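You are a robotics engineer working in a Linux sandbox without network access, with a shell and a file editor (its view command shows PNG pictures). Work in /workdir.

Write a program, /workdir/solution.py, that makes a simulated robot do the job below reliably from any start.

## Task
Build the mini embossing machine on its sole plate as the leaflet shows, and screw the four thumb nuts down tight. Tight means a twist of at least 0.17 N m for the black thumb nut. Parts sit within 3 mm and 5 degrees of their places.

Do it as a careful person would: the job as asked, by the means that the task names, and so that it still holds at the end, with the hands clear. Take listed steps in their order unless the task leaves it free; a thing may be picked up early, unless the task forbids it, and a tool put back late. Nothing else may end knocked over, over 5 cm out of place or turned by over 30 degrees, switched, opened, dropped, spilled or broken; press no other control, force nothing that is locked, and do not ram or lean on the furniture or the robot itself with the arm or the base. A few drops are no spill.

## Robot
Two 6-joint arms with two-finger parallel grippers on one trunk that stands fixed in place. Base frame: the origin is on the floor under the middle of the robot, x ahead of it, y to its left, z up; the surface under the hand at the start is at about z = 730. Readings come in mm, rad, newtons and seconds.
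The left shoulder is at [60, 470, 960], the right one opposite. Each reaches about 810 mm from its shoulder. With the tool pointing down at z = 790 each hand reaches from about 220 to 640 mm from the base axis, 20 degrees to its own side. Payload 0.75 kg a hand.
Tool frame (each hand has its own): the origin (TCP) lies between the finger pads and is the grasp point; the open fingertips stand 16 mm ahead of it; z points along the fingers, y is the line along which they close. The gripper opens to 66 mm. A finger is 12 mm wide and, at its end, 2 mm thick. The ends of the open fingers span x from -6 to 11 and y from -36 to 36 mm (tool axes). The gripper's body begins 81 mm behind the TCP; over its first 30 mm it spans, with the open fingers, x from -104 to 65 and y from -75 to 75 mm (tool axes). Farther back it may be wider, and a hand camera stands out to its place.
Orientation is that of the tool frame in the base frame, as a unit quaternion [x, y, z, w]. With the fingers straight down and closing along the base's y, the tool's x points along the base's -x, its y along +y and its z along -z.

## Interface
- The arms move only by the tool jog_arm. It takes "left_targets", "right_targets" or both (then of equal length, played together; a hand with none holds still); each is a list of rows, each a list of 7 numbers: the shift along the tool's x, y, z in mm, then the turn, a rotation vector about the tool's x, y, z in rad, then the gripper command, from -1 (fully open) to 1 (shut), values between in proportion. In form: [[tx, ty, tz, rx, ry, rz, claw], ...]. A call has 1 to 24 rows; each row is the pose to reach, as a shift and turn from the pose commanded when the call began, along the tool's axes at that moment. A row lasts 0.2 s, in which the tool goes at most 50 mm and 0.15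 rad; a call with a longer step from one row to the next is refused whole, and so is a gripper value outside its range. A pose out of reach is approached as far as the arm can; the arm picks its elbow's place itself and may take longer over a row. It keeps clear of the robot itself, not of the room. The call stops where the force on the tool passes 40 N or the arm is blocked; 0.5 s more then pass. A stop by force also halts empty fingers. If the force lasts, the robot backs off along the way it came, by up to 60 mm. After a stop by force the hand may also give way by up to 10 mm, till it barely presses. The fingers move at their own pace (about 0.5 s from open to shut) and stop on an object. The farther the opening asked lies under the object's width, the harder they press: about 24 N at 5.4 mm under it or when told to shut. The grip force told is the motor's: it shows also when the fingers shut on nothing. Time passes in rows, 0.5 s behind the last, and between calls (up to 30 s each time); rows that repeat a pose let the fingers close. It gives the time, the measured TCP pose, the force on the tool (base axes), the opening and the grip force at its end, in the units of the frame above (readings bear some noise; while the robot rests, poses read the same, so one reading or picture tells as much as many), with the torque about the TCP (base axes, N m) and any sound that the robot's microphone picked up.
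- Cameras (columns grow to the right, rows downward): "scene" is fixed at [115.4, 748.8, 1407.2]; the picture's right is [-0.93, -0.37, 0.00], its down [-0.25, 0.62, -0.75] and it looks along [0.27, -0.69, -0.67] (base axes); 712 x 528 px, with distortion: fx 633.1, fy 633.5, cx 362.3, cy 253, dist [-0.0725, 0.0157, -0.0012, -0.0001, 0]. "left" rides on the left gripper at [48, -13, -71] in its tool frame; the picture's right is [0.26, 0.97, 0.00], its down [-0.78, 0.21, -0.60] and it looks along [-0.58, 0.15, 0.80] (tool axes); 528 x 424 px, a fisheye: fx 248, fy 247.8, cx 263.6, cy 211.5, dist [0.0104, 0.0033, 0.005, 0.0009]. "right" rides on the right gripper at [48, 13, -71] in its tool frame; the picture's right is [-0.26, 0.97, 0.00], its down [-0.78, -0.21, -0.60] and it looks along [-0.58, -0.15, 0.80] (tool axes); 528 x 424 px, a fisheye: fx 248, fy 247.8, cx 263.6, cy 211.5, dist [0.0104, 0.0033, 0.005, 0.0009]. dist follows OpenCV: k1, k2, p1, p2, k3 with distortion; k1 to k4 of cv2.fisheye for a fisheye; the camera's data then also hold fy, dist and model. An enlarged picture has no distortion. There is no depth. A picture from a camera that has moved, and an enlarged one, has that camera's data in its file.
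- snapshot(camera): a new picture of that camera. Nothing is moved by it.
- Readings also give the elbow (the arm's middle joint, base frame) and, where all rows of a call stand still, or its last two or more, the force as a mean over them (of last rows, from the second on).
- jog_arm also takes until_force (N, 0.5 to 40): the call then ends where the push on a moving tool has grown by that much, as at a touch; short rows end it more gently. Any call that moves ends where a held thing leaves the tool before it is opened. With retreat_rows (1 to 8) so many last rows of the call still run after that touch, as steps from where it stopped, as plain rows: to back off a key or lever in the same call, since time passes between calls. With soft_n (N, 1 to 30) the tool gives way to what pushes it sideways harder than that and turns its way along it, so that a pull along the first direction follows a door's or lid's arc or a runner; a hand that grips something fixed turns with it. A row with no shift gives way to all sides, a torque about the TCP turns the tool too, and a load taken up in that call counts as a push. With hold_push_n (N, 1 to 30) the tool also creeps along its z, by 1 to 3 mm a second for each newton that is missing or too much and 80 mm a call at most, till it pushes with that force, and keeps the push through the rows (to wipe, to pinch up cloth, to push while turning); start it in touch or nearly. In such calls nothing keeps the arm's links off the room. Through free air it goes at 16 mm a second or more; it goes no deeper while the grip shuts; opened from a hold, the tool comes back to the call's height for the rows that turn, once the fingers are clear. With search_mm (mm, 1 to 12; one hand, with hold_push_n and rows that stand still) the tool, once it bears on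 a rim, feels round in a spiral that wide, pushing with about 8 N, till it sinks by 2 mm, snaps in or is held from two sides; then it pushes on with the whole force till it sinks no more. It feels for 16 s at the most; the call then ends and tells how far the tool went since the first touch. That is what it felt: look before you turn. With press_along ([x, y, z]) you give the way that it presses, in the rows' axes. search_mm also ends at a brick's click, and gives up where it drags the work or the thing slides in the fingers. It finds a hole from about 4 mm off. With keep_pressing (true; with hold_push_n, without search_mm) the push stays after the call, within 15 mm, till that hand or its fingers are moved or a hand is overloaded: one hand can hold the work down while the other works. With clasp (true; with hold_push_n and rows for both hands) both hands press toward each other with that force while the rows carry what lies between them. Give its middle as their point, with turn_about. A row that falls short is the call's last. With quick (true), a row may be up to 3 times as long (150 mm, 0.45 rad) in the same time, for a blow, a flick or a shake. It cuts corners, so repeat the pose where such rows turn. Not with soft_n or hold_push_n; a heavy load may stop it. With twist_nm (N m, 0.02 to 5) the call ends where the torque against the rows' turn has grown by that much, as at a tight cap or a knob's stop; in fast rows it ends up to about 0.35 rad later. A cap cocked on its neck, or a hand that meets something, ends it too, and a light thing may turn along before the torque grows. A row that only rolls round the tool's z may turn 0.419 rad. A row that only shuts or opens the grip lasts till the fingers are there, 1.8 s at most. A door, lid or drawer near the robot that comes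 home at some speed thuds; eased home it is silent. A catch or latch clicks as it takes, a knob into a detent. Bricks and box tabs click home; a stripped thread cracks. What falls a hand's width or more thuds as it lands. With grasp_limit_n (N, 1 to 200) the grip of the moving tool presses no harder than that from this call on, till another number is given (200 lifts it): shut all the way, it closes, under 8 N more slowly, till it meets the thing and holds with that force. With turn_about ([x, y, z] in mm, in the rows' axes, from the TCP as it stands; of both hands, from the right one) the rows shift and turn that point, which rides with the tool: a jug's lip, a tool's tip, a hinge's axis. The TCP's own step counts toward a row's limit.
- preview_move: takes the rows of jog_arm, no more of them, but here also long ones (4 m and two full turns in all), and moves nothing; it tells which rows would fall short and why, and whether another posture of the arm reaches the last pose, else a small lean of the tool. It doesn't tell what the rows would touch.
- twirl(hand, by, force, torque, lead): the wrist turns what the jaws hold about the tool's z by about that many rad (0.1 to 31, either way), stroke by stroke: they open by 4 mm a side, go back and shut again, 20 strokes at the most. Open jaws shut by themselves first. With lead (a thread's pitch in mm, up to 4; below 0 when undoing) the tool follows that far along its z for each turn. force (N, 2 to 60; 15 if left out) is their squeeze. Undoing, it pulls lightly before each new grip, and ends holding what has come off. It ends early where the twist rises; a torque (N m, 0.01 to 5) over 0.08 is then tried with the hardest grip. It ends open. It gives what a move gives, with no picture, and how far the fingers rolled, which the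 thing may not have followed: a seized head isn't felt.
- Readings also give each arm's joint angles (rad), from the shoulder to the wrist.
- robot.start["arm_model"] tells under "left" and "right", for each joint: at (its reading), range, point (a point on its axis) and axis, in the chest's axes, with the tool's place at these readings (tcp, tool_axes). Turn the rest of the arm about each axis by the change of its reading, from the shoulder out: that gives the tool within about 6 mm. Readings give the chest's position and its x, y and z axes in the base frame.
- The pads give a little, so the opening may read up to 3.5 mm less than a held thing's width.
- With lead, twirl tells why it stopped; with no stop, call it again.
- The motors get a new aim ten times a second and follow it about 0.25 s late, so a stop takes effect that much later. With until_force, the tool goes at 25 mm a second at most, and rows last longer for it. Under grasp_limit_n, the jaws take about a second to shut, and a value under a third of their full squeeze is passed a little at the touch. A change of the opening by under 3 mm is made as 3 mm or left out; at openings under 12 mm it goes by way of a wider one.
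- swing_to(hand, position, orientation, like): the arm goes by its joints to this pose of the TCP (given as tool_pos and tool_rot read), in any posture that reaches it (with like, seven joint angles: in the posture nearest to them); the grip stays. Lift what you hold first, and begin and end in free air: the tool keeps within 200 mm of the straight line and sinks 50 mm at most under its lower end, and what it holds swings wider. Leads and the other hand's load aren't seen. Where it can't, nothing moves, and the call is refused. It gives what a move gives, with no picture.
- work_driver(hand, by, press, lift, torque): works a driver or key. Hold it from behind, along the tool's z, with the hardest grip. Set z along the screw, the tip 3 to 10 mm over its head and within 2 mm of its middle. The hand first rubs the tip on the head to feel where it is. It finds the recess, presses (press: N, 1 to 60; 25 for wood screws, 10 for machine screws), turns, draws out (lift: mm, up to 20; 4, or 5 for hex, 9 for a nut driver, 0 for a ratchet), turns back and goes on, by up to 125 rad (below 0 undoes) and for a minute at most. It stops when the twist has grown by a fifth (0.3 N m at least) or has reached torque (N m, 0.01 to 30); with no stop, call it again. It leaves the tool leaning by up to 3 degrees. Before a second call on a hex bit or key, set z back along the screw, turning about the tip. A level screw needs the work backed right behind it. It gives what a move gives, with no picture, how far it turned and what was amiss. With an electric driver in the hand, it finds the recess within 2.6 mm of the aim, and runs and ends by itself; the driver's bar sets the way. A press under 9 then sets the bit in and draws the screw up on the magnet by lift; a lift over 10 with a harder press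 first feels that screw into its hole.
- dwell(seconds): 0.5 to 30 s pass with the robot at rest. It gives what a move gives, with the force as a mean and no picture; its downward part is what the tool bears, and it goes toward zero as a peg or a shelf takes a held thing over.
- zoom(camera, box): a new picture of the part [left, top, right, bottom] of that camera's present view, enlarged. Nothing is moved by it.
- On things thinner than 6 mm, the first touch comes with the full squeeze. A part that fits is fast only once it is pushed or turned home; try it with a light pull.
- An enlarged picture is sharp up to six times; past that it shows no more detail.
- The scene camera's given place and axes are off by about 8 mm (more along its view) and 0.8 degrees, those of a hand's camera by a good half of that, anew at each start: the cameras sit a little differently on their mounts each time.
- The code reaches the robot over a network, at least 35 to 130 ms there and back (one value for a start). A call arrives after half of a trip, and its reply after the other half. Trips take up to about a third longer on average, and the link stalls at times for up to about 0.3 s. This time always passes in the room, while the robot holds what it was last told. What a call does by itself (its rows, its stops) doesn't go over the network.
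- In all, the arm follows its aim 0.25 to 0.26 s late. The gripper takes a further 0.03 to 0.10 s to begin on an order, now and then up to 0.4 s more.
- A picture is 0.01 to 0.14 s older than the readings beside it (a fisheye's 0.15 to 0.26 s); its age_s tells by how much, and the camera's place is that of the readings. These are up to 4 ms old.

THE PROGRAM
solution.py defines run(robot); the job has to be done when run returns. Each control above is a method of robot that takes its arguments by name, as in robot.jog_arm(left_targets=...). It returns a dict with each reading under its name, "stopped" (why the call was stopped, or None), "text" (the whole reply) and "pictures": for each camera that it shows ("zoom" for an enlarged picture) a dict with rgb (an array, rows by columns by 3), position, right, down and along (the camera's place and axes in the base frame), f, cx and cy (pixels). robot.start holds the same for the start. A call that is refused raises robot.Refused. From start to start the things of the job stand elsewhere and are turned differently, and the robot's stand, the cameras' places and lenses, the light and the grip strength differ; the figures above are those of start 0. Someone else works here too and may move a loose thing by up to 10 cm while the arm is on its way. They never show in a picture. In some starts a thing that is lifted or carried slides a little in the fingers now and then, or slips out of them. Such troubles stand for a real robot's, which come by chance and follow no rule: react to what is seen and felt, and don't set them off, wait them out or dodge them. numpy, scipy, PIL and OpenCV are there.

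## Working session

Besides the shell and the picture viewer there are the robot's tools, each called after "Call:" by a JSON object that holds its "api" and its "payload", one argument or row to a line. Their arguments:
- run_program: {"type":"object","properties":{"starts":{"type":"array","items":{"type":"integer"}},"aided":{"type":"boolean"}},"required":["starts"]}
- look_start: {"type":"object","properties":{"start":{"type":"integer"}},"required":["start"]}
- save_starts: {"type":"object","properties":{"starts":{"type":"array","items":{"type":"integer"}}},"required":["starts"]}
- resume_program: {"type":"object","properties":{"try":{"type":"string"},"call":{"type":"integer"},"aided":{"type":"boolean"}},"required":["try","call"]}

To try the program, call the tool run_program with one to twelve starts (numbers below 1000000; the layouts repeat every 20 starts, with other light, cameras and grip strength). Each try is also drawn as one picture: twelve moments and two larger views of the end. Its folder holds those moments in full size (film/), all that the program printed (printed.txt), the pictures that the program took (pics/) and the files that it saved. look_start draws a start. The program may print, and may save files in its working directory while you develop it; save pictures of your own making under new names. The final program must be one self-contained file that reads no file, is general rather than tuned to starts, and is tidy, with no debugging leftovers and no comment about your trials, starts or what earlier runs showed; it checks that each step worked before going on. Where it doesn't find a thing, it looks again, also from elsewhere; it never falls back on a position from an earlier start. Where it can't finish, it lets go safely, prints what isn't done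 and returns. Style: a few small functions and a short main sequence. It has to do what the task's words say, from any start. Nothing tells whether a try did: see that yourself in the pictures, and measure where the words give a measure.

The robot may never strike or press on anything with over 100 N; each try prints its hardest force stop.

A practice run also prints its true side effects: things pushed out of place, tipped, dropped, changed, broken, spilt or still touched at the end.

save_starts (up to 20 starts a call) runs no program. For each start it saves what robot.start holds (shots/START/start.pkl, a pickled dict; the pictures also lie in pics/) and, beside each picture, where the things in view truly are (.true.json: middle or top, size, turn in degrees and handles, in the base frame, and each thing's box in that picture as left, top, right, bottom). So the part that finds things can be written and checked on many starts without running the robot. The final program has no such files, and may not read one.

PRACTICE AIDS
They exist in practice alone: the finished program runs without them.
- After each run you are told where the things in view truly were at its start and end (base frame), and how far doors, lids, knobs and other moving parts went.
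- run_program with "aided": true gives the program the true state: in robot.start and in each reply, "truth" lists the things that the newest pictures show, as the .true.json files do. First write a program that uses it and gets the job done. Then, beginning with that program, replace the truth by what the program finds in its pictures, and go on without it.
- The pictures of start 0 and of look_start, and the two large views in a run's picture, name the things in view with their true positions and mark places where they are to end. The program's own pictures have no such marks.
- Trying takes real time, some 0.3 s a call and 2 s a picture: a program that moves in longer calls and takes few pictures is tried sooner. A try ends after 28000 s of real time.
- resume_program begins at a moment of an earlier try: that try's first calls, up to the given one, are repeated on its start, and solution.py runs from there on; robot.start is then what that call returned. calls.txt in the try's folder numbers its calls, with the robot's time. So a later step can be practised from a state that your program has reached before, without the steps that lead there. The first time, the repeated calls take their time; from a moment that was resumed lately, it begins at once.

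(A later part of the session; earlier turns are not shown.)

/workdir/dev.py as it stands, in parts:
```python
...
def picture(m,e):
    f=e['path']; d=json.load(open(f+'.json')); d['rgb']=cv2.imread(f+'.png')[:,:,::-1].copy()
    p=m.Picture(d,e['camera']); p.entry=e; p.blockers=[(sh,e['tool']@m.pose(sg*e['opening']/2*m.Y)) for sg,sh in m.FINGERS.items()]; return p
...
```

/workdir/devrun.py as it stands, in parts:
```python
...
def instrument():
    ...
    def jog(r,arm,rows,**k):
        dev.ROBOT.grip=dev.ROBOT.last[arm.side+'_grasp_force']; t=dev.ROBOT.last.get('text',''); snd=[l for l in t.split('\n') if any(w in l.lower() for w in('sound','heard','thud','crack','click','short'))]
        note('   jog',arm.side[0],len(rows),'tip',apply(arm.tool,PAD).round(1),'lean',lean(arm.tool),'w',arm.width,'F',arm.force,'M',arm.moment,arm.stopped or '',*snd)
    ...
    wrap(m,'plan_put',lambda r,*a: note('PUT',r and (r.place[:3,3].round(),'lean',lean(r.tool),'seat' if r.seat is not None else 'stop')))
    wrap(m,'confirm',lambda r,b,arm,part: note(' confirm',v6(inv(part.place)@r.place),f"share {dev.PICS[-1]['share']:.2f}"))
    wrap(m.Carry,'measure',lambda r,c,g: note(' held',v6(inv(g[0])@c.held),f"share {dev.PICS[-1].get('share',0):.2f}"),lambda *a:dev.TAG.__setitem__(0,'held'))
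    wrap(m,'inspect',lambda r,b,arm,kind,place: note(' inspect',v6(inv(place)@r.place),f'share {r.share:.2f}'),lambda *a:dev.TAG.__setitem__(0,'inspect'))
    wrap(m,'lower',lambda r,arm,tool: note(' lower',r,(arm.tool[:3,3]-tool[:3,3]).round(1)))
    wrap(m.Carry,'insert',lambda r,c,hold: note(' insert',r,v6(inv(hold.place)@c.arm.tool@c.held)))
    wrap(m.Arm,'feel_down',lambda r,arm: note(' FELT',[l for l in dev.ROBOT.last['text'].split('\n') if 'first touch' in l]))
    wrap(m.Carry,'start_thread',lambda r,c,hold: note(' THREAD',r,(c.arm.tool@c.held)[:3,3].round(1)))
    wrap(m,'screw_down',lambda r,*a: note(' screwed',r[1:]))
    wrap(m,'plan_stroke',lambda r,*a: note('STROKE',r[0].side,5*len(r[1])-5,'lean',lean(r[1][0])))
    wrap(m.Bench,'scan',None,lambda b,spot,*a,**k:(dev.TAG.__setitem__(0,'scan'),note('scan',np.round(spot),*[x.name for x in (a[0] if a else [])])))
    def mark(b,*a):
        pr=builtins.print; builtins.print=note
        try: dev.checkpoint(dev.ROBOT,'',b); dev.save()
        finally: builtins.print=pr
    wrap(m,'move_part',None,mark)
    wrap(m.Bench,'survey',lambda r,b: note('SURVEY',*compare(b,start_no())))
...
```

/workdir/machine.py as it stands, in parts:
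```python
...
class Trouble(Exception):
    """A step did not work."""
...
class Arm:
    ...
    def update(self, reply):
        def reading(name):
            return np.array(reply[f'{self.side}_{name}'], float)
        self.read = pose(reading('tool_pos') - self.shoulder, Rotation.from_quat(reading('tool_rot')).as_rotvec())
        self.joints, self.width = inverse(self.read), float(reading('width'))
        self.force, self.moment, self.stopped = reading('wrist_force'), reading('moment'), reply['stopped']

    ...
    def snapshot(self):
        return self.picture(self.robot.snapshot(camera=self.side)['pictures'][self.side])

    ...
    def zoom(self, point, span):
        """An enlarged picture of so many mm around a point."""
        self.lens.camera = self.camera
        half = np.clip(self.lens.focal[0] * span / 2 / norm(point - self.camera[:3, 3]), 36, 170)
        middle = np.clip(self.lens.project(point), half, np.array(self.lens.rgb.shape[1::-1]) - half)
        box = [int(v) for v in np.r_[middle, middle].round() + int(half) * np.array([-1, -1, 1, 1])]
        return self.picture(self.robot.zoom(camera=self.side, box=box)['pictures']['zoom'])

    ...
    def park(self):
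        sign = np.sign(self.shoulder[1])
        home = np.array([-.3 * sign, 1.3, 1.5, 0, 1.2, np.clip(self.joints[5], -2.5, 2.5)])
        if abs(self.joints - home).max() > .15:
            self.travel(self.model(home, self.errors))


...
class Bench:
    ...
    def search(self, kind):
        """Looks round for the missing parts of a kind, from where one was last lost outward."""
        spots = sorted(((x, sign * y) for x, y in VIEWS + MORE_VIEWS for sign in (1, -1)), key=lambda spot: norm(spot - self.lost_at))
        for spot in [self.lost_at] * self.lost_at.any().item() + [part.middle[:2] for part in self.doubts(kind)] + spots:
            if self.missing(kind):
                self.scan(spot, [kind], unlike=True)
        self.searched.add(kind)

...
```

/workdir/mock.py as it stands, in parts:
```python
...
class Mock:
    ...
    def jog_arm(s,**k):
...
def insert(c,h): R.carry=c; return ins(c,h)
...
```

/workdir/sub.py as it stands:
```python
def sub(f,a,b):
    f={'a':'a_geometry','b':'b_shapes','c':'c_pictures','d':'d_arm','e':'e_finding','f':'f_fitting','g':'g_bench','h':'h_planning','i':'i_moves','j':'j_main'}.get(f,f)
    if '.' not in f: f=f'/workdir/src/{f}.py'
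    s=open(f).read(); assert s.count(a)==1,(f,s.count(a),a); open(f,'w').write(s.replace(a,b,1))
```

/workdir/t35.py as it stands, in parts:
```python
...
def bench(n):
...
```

```bash
cd /workdir; ls runs | tail -15; ls runs/028_80 2>/dev/null | head -30
```

```text
027_start69
027_start72
027_start73
027_start77
027_start79
028_start80
028_start82
028_start84
028_start85
028_start87
028_start90
028_start91
028_start94
028_start96
028_start98
```

```bash
cd /workdir; for s in 80 82; do echo == $s; grep -n 'STROKE\|screwed\|torque\|THREAD' runs/028_start$s/log.txt | cut -c1-200; done
```

```text
== 80
502:[541 t=771]  THREAD True [ 29.6 -47.2 106. ]
508:[546 t=776] STROKE right 195 lean 8
557:[596 t=970]    jog r 21 tip [ 27.3 -46.1 118.2] lean 7 w 22.7 F [-16.2 -16.9  -6.5] M [ 0.32 -0.17 -0.34] stopped in row 4 (right hand): the torque grew by the amount asked; the commanded pose is 
561:[600 t=976]    jog r 21 tip [ 27.2 -45.6 119.7] lean 7 w 22.7 F [-16.9 -17.5  -1.3] M [ 0.31 -0.18 -0.21] stopped in row 5 (right hand): the torque grew by the amount asked; the commanded pose is 
566:[604 t=983]  screwed (True, np.float64(6.069444444444445))
595:[632 t=1020]  THREAD True [ 29.8  47.1 107.2]
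601:[637 t=1025] STROKE left 205 lean 7
649:[686 t=1221]    jog l 21 tip [ 27.5  45.8 117.1] lean 8 w 22.7 F [-10.3  11.7  -6.3] M [-0.15 -0.27 -0.16] stopped in row 6 (left hand): the torque grew by the amount asked; the commanded pose is 
653:[690 t=1227]    jog l 21 tip [ 27.   46.6 122.6] lean 7 w 22.7 F [-18.8  22.6  -1.7] M [-0.22 -0.23 -0.17] stopped in row 4 (left hand): the torque grew by the amount asked; the commanded pose is 
658:[694 t=1235]  screwed (True, np.float64(5.833333333333334))
685:[722 t=1276]  THREAD True [-28.2 -47.4 106.2]
691:[727 t=1280] STROKE right 205 lean 7
735:[772 t=1462]    jog r 21 tip [-28.4 -45.5 118.3] lean 8 w 22.5 F [-1.5 -1.2  0.7] M [-0.01 -0.09 -0.25] stopped in row 4 (right hand): the torque grew by the amount asked; the commanded pose is no
739:[776 t=1469]    jog r 21 tip [-26.3 -46.8 119.5] lean 7 w 22.5 F [ -9.4 -11.2   0.2] M [ 0.28 -0.06 -0.3 ] stopped in row 4 (right hand): the torque grew by the amount asked; the commanded pose is
744:[780 t=1476]  screwed (True, np.float64(5.805555555555556))
769:[804 t=1508]  THREAD True [-26.6  47.  107.3]
775:[809 t=1513] STROKE left 205 lean 0
822:[857 t=1681]    jog l 21 tip [-28.   46.8 119.1] lean 0 w 22.7 F [ 4.7 -7.3  2.9] M [ 0.19  0.22 -0.13] stopped in row 7 (left hand): the torque grew by the amount asked; the commanded pose is now
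825:[860 t=1688]    jog l 21 tip [-27.6  45.6 119.2] lean 0 w 22.9 F [-1.8  4.1 -0.5] M [-0.04  0.07 -0.13] stopped in row 9 (left hand): the torque grew by the amount asked; the commanded pose is now
830:[864 t=1695]  screwed (True, np.float64(5.930555555555556))
== 82
545:[574 t=815]  THREAD True [ 30.  -45.7 107.6]
551:[579 t=820] STROKE right 85 lean 30
607:[636 t=1022]    jog r 12 tip [ 28.3 -44.9 117.7] lean 30 w 22.6 F [-15.2 -10.9  -3.4] M [ 0.04 -0.3  -0.2 ] stopped in row 5 (right hand): the torque grew by the amount asked; the commanded pose i
611:[640 t=1027]    jog r 12 tip [ 28.1 -46.  118.5] lean 30 w 22.6 F [-15.7 -10.1  -5. ] M [ 0.09 -0.28 -0.2 ] stopped in row 5 (right hand): the torque grew by the amount asked; the commanded pose i
616:[644 t=1033]  screwed (True, np.float64(6.013888888888886))
673:[702 t=1114]  THREAD True [ 28.6  43.8 107.4]
679:[707 t=1119] STROKE left 100 lean 30
735:[764 t=1314]    jog l 14 tip [ 28.1  46.5 117.4] lean 30 w 22.6 F [-18.8  20.1  -3.8] M [-0.39 -0.05 -0.27] stopped in row 3 (left hand): the torque grew by the amount asked; the commanded pose is
745:[774 t=1339]    jog l 14 tip [ 28.3  45.2 117.4] lean 30 w 22.9 F [ 3.2 -1.8 -0.1] M [-0.25 -0.17 -0.02] stopped in row 9 (left hand): the torque grew by the amount asked; the commanded pose is no
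761:[790 t=1384]    jog l 14 tip [ 29.2  46.  118.3] lean 30 w 22.6 F [-15.   16.6  -2.8] M [-0.26 -0.13 -0.19] stopped in row 4 (left hand): the torque grew by the amount asked; the commanded pose is
767:[796 t=1399]    jog l 14 tip [ 28.1  46.2 117.5] lean 30 w 22.6 F [-14.4  14.8  -2.5] M [-0.26 -0.04 -0.21] stopped in row 5 (left hand): the torque grew by the amount asked; the commanded pose is
776:[804 t=1415]  screwed (False, np.float64(8.347222222222221))
779:[809 t=1420] STROKE left 115 lean 38
793:[824 t=1482]    jog l 16 tip [ 27.1  45.7 119.2] lean 38 w 22.6 F [-18.6  23.9  -4.8] M [-0.21 -0.21 -0.33] stopped in row 2 (left hand): the torque grew by the amount asked; the commanded pose is
806:[836 t=1516]  screwed (False, np.float64(2.6111111111111107))
809:[841 t=1521] STROKE left 80 lean 22
817:[850 t=1549]    jog l 12 tip [ 29.   46.6 117.1] lean 23 w 22.6 F [-19.5  18.4  -6.6] M [-0.32 -0.18 -0.27] stopped in row 3 (left hand): the torque grew by the amount asked; the commanded pose is
821:[854 t=1554]    jog l 12 tip [ 29.7  45.8 120.9] lean 23 w 22.6 F [-2.1  2.4 -0.7] M [-0.19 -0.09 -0.22] stopped in row 4 (left hand): the torque grew by the amount asked; the commanded pose is no
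826:[858 t=1560]  screwed (True, np.float64(0.5555555555555556))
860:[893 t=1606]  THREAD True [-25.5 -45.3 106.5]
866:[898 t=1610] STROKE right 130 lean 30
910:[943 t=1789]    jog r 18 tip [-28.4 -45.5 117.1] lean 30 w 22.6 F [-12.3  -8.   -3.9] M [ 0.13 -0.21 -0.27] stopped in row 5 (right hand): the torque grew by the amount asked; the commanded pose i
914:[947 t=1795]    jog r 18 tip [-28.3 -46.8 120.1] lean 30 w 22.6 F [-13.7  -9.4  -3.5] M [ 0.02 -0.26 -0.33] stopped in row 6 (right hand): the torque grew by the amount asked; the commanded pose i
919:[951 t=1801]  screwed (True, np.float64(5.902777777777776))
953:[988 t=1848]  THREAD True [-26.   47.4 108. ]
959:[993 t=1853] STROKE left 130 lean 15
996:[1031 t=2036]    jog l 18 tip [-27.   45.2 118.3] lean 15 w 22.6 F [-8.9  8.5 -1.4] M [-0.31 -0.18 -0.28] stopped in row 11 (left hand): the torque grew by the amount asked; the commanded pose is 
1004:[1039 t=2055]    jog l 18 tip [-28.4  46.5 118.9] lean 15 w 22.6 F [-17.9  20.7  -6.8] M [-0.35 -0.15 -0.2 ] stopped in row 4 (left hand): the torque grew by the amount asked; the commanded pose 
1013:[1048 t=2084]    jog l 18 tip [-28.1  46.4 116.9] lean 15 w 22.9 F [-15.1  15.8  -4.7] M [-0.31 -0.21 -0.07] stopped in row 8 (left hand): the torque grew by the amount asked; the commanded pose 
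1020:[1055 t=2104]    jog l 18 tip [-28.3  46.2 118.7] lean 15 w 22.6 F [-12.4  11.8  -3.1] M [-0.39 -0.06 -0.16] stopped in row 8 (left hand): the torque grew by the amount asked; the commanded pose 
1026:[1061 t=2121]    jog l 18 tip [-27.8  46.3 118.5] lean 15 w 22.6 F [-18.   17.7  -2.8] M [-0.34 -0.16 -0.13] stopped in row 8 (left hand): the torque grew by the amount asked; the commanded pose 
1030:[1065 t=2126]    jog l 18 tip [-28.9  46.  119.4] lean 14 w 22.6 F [-17.8  19.4  -1.1] M [-0.33 -0.17 -0.08] stopped in row 4 (left hand): the torque grew by the amount asked; the commanded pose 
1035:[1069 t=2133]  screwed (True, np.float64(8.19444444444444))
```

```bash
cd /workdir; grep -h PROBE runs/027_*/log.txt | cut -c1-260; cat runs/028_start80/calls.txt | tail -12 | cut -c1-250; ls runs/028_start80 | head -20
```

```text
[817 t=1236] PROBE [28. 46.] lean 31 grip 33.1 -0.08/0 0.41/0 0.10/0 0.16/0 0.23/0 0.37/0 0.37/0 0.37/0 0.30/0 0.37/0 0.46/0 0.35/0 0.46/0
[1117 t=1727] PROBE [ 28. -46.] lean 15 grip 32.9 0.06/-162 0.24/-162 0.41/-163 0.48/-166 0.54/-169 0.39/-169 0.38/-170 0.27/-170 0.17/-170 0.24/-170 0.46/-170 0.50/-171 0.44/-172
[1272 t=2029] PROBE [-28. -46.] lean 1 grip 33.5 0.11/-81 0.44/-84 0.33/-84 0.31/-85 0.25/-85 0.29/-85 0.45/-86 0.50/-90 0.57/-94 0.51/-95 0.58/-96 0.50/-97 0.00/-99
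[1439 t=2372] PROBE [-28.  46.] lean 30 grip 33.2 -0.11/-136 0.41/-137 0.34/-137 0.23/-138 0.26/-138 0.28/-138 0.35/-141 0.38/-141 0.35/-142 0.28/-142 0.27/-142 0.35/-142 0.54/-143
[1098 t=1534] PROBE [ 28. -46.] lean 1 grip 33.1 -0.02/-51 0.19/-51 0.19/-51 0.23/-51 0.41/-52 0.48/-55 0.51/-59 0.39/-59 0.33/-60 0.29/-60 0.32/-60 0.41/-60 0.31/-61
[1222 t=1769] PROBE [28. 46.] lean 0 grip 33.1 0.03/121 0.39/121 0.43/116 0.36/116 0.33/115 0.21/115 0.16/115 0.28/115 0.42/115 0.41/114 0.29/114 0.26/113 0.18/113
[1370 t=2040] PROBE [-28. -46.] lean 0 grip 33.5 0.01/99 0.34/99 0.26/99 0.17/99 0.20/99 0.34/98 0.42/96 0.32/94 0.26/94 0.20/94 0.12/94 0.20/94 0.37/93
[1533 t=2353] PROBE [-28.  46.] lean 0 grip 33.3 -0.03/-157 0.17/-157 0.20/-157 0.33/-158 0.42/-159 0.37/-160 0.28/-161 0.20/-161 0.18/-161 0.24/-161 0.42/-161 0.45/-162 0.38/-163
[653 t=967] PROBE [28. 46.] lean 30 grip 30.4 0.07/159 0.40/159 0.34/158 0.23/158 0.17/158 0.24/158 0.28/158 0.28/157 0.28/157 0.24/157 0.21/157 0.31/157 0.40/156
[823 t=1323] PROBE [ 28. -46.] lean 37 grip 30.0 0.34/-175 0.31/-174 0.34/-174 0.22/-175 0.30/-175 0.35/-175 0.24/-175 0.20/-175 0.14/-176 0.13/-176 0.31/-176 0.47/-176 0.41/-176
[939 t=1579] PROBE [-28. -46.] lean 30 grip 30.2 -0.15/38 0.40/38 0.29/37 0.25/37 0.26/37 0.29/37 0.30/36 0.22/36 0.21/36 0.16/36 0.16/36 0.24/35 0.50/35
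[1061 t=1861] PROBE [-28.  46.] lean 22 grip 29.7 0.09/-137 0.24/-137 0.22/-137 0.20/-137 0.29/-138 0.34/-142 0.41/-145 0.22/-147 0.26/-147 0.16/-148 0.17/-148 0.21/-148 0.34/-148
[698 t=1013] PROBE [ 28. -46.] lean 0 grip 32.7 0.01/28 0.41/25 0.41/20 0.44/16 0.42/15 0.31/15 0.20/15 0.20/14 0.26/14 0.45/14 0.44/13 0.41/12 0.27/12
[837 t=1299] PROBE [28. 46.] lean 30 grip 32.8 0.21/59 0.54/56 0.47/54 0.39/53 0.29/53 0.20/53 0.18/53 0.35/53 0.45/52 0.35/52 0.35/51 0.32/51 0.34/51
[962 t=1542] PROBE [-28. -46.] lean 0 grip 33.2 0.15/117 0.36/114 0.46/109 0.46/105 0.42/103 0.31/103 0.33/102 0.20/102 0.24/102 0.49/102 0.54/101 0.52/100 0.31/100
[1088 t=1806] PROBE [-28.  46.] lean 30 grip 32.1 0.15/7 0.37/6 0.28/6 0.22/6 0.31/3 0.34/0 0.31/-3 0.45/-7 0.39/-7 0.36/-7 0.36/-8 0.32/-8 0.38/-8
[650 t=987] PROBE [ 28. -46.] lean 37 grip 30.9 0.21/69 0.32/68 0.26/68 0.32/68 0.46/68 0.20/67 0.24/67 0.26/67 0.24/67 0.24/66 0.44/66 0.46/66 0.42/65
[799 t=1304] PROBE [28. 46.] lean 30 grip 30.6 0.11/158 0.51/156 0.34/154 0.39/154 0.25/154 0.23/154 0.38/153 0.42/153 0.42/152 0.35/152 0.28/152 0.25/152 0.32/152
[931 t=1600] PROBE [-28. -46.] lean 38 grip 30.6 0.01/-30 0.49/-31 0.44/-34 0.34/-34 0.21/-34 0.23/-34 0.21/-34 0.25/-35 0.46/-35 0.34/-35 0.39/-36 0.34/-36 0.36/-36
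[1042 t=1855] PROBE [-28.  46.] lean 22 grip 31.5 -0.10/68 0.42/67 0.34/67 0.23/67 0.22/67 0.30/66 0.39/64 0.36/64 0.32/63 0.28/63 0.21/63 0.26/63 0.48/62
[620 t=919] PROBE [ 28. -46.] lean 30 grip 32.8 -0.07/121 0.40/121 0.32/121 0.19/121 0.18/121 0.26/120 0.40/120 0.38/119 0.35/118 0.19/118 0.22/118 0.31/118 0.53/117
[772 t=1226] PROBE [28. 46.] lean 30 grip 33.1 0.03/19 0.32/19 0.18/19 0.28/18 0.29/18 0.42/14 0.51/11 0.31/10 0.21/10 0.23/9 0.21/9 0.37/9 0.46/9
[899 t=1488] PROBE [-28. -46.] lean 30 grip 32.7 0.30/151 0.47/150 0.44/147 0.30/147 0.26/147 0.17/147 0.06/147 0.30/146 0.44/146 0.38/146 0.36/145 0.31/145 0.24/145
[1023 t=1766] PROBE [-28.  46.] lean 22 grip 32.8 0.17/-85 0.42/-89 0.39/-93 0.29/-94 0.27/-94 0.13/-94 0.13/-94 0.24/-94 0.40/-94 0.31/-95 0.25/-95 0.24/-95 0.26/-95
856 1678.8 s jog_arm
857 1681.3 s jog_arm
858 1683.8 s jog_arm
859 1684.8 s jog_arm
860 1688.2 s jog_arm
861 1691.1 s jog_arm
862 1691.9 s jog_arm
863 1693.8 s jog_arm
864 1695.0 s jog_arm
865 1695.2 s snapshot
866 1695.3 s zoom
867 1698.0 s jog_arm
calls.txt
film
film.png
log.pkl
log.txt
pics
printed.txt
solution.py
state_108.pkl
state_141.pkl
state_171.pkl
state_199.pkl
state_238.pkl
state_266.pkl
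state_290.pkl
state_320.pkl
state_349.pkl
state_379.pkl
state_406.pkl
state_431.pkl
```

```bash
cd /workdir; cat > t70.py <<'E'
import glob,re
for f in sorted(glob.glob('runs/028_*/log.txt')):
    out=[];cur=None
    L=open(f).read().split('\n')
    for i,l in enumerate(L):
        if 'THREAD True' in l: out.append('\n   ')
        if 'STROKE' in l:
            cur=l.split('STROKE')[1].split(); out.append(f' [{cur[0][0]}{cur[1]}/{cur[3]}] '); continue
        if 'screwed' in l: cur=None; out.append('T' if 'True' in l else 'F'); out.append(re.search(r'\((\d\.\d)',l.split('np.float64')[1]).group(1))
        if cur and ' jog ' in l:
            m=re.search(r'w ([\d.]+) F.*M \[(.*?)\]',l); w=float(m.group(1))
            if w<26:
                r=re.search(r'stopped in row (\d+).*?: (the \w+)',l)
                out.append(('<%s%s>'%(r.group(1),'' if 'torque' in l else 'f')) if r else ('.' if w<22.85 else ','))
    print(f.split('/')[1],''.join(out))
E
python3 t70.py
```

```text
028_start80 
    [r195/8] ,,..,,..,,..,,..,,....<4><5>T6.0
    [l205/7] ,,,,,,......,,,,....<6><4>T5.8
    [r205/7] ..,,,,,,......,,,,,.<4><4>T5.8
    [l205/0] ,,,,......,,,,,,....<7><9>T5.9
028_start82 
    [r85/30] ,,,....,,,....,,,,....,,.<5><5>T6.0
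    [l100/30] .,,.,,.,,.,,.,..,..,,<3>..<9>....<4>.<5>.F8.3 [l115/38] .....<2>...F2.6 [l80/22] ,,<3><4>T0.5
    [r130/30] ..,..,..,..,..,.<5><6>T5.9
    [l130/15] ,..,..,..,..,..,<11>.<4>..<8>.<8>.<8><4>T8.1
028_start84 
    [r165/15] ,,..,,..,,..,,..,,..,,..<21>..<4><4>T6.4
    [r100/30] .,..,.,,.,..,..,..,.,<2>..<4><4>T6.5
    [r205/7] ....,,,,,,......,,,,<4><8>T5.8
    [r140/22] .,..,..,..,..,.<4>...<11>.<3>,<4><4>T8.1
028_start85 
    [l130/22] ................<6><3>T5.9
    [r120/30] .................<8><6>T5.8
    [r165/15] ........................<13><3>T5.7
    [l205/8] ....................<10><4>T5.9
028_start87 
    [r85/30] .,............,..........,..........F8.4 [l75/45] ......F1.2 [r100/38] .F0.2 [r105/38] .F0.2 [l55/38] .F0.1
   
   
   
   
028_start90 
    [r105/38] ,.,.,.,.,.,.....,...<5>,,,,<7>,,<7>.<12>F8.3 [r90/30] <4><8>T0.1
    [l100/30] ,..,..,..,..,..,.,...<5>.<3><8>T6.3
    [r130/22] ,.,,.,,.,,.,,.,,<4>.<4>.<4><10>T6.8
    [l140/22] ,..,..,..,..,..<9><5>T6.0
028_start91 
    [r140/30] ..,..,..,..,...<5>...<11>..<11><2>T8.2
    [l140/23] ,..,..,..,..,..<4>.<6>.<6>..<3><6>T7.7
    [r205/8] ..,,..........,,....<8>..<4><4>T6.4
    [l205/7] ........,,,,........<10><3>T5.9
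028_start94 
    [r95/30] .......,....,.........<3><6>T5.9
    [l105/38] .,.,................<6>.<4>.<4>..<5><2>T7.3
    [r135/22] .....,.,.,.....,<3><4>T6.1
    [l130/22] ,.............,.<6><4>T5.9
028_start96 
    [r105/38] ...................<16>...<4><3>T6.8
    [l100/30] .....................<4><5>T5.9
    [r135/30] ...............<18><13>T6.1
    [l140/22] ...............<5><4>T5.9
028_start98 
    [r130/30] ,..,..,.,,.,..,,.....<9>..F8.4 [r115/22] <4>,<8>,<8>,<8><9>T1.4
    [r70/37] ,..,.,..,..,..,.,,.,..,..,..,,<7>,<3>,<7><2>T6.5
    [r195/8] ..,,..,,..,,..,,..,,,,<4>.,<4><4>T6.6
    [l110/38] ,..,..,..,..,,..,...<7>,,<3><7>T6.9
```

```bash
cd /workdir; cat > tmp/e1.py <<'E'
import sys; sys.path.insert(0,'/workdir')
from sub import sub
sub('d','''    def model(self, joints, errors):''','''    def call(self, control, **arguments):
        try:
            return getattr(self.robot, control)(**arguments)
        except self.robot.Refused as refusal:
            raise Trouble(f'{control} was refused: {refusal}') from refusal

    def model(self, joints, errors):''')
sub('d',"self.picture(self.robot.snapshot(camera=self.side)['pictures'][self.side])","self.picture(self.call('snapshot', camera=self.side)['pictures'][self.side])")
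sub('d',"self.picture(self.robot.zoom(camera=self.side, box=box)['pictures']['zoom'])","self.picture(self.call('zoom', camera=self.side, box=box)['pictures']['zoom'])")
sub('d',"self.update(self.robot.jog_arm(**{f'{self.side}_targets': targets}, **options))","self.update(self.call('jog_arm', **{f'{self.side}_targets': targets}, **options))")
sub('j','''    except (Trouble, robot.Refused) as trouble:''','''    except Trouble as trouble:''')
sub('j','''    for arm in bench.arms:
        arm.park()''','''    for arm in bench.arms:
        with contextlib.suppress(Trouble):
            arm.park()''')
sub('a','import collections\n','import collections\nimport contextlib\n')
E
python3 tmp/e1.py; sed -i "s/note(' screwed',r\[1:\]))/note(' screwed',r[1:],'grip',dev.ROBOT.maxgrip))/; s/dev.ROBOT.grip=dev.ROBOT.last\[arm.side+'_grasp_force'\];/dev.ROBOT.grip=dev.ROBOT.last[arm.side+'_grasp_force']; dev.ROBOT.maxgrip=dev.ROBOT.grip if dev.ROBOT.grip>10 else dev.ROBOT.__dict__.get('maxgrip',0);/" devrun.py; grep -n maxgrip devrun.py | cut -c1-200; export OPENBLAS_NUM_THREADS=1; python3 dev.py; python3 mock.py 0
```

```text
40:        dev.ROBOT.grip=dev.ROBOT.last[arm.side+'_grasp_force']; dev.ROBOT.maxgrip=dev.ROBOT.grip if dev.ROBOT.grip>10 else dev.ROBOT.__dict__.get('maxgrip',0); t=dev.ROBOT.last.get('text',''); snd=
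58:    wrap(m,'screw_down',lambda r,*a: note(' screwed',r[1:],'grip',dev.ROBOT.maxgrip))
0 built 15 moves 16 calls 357 sim 687 cpu 20 {'feed b hand': (2, -1.2), 'thumb  hand': (1, -0.9)}
```

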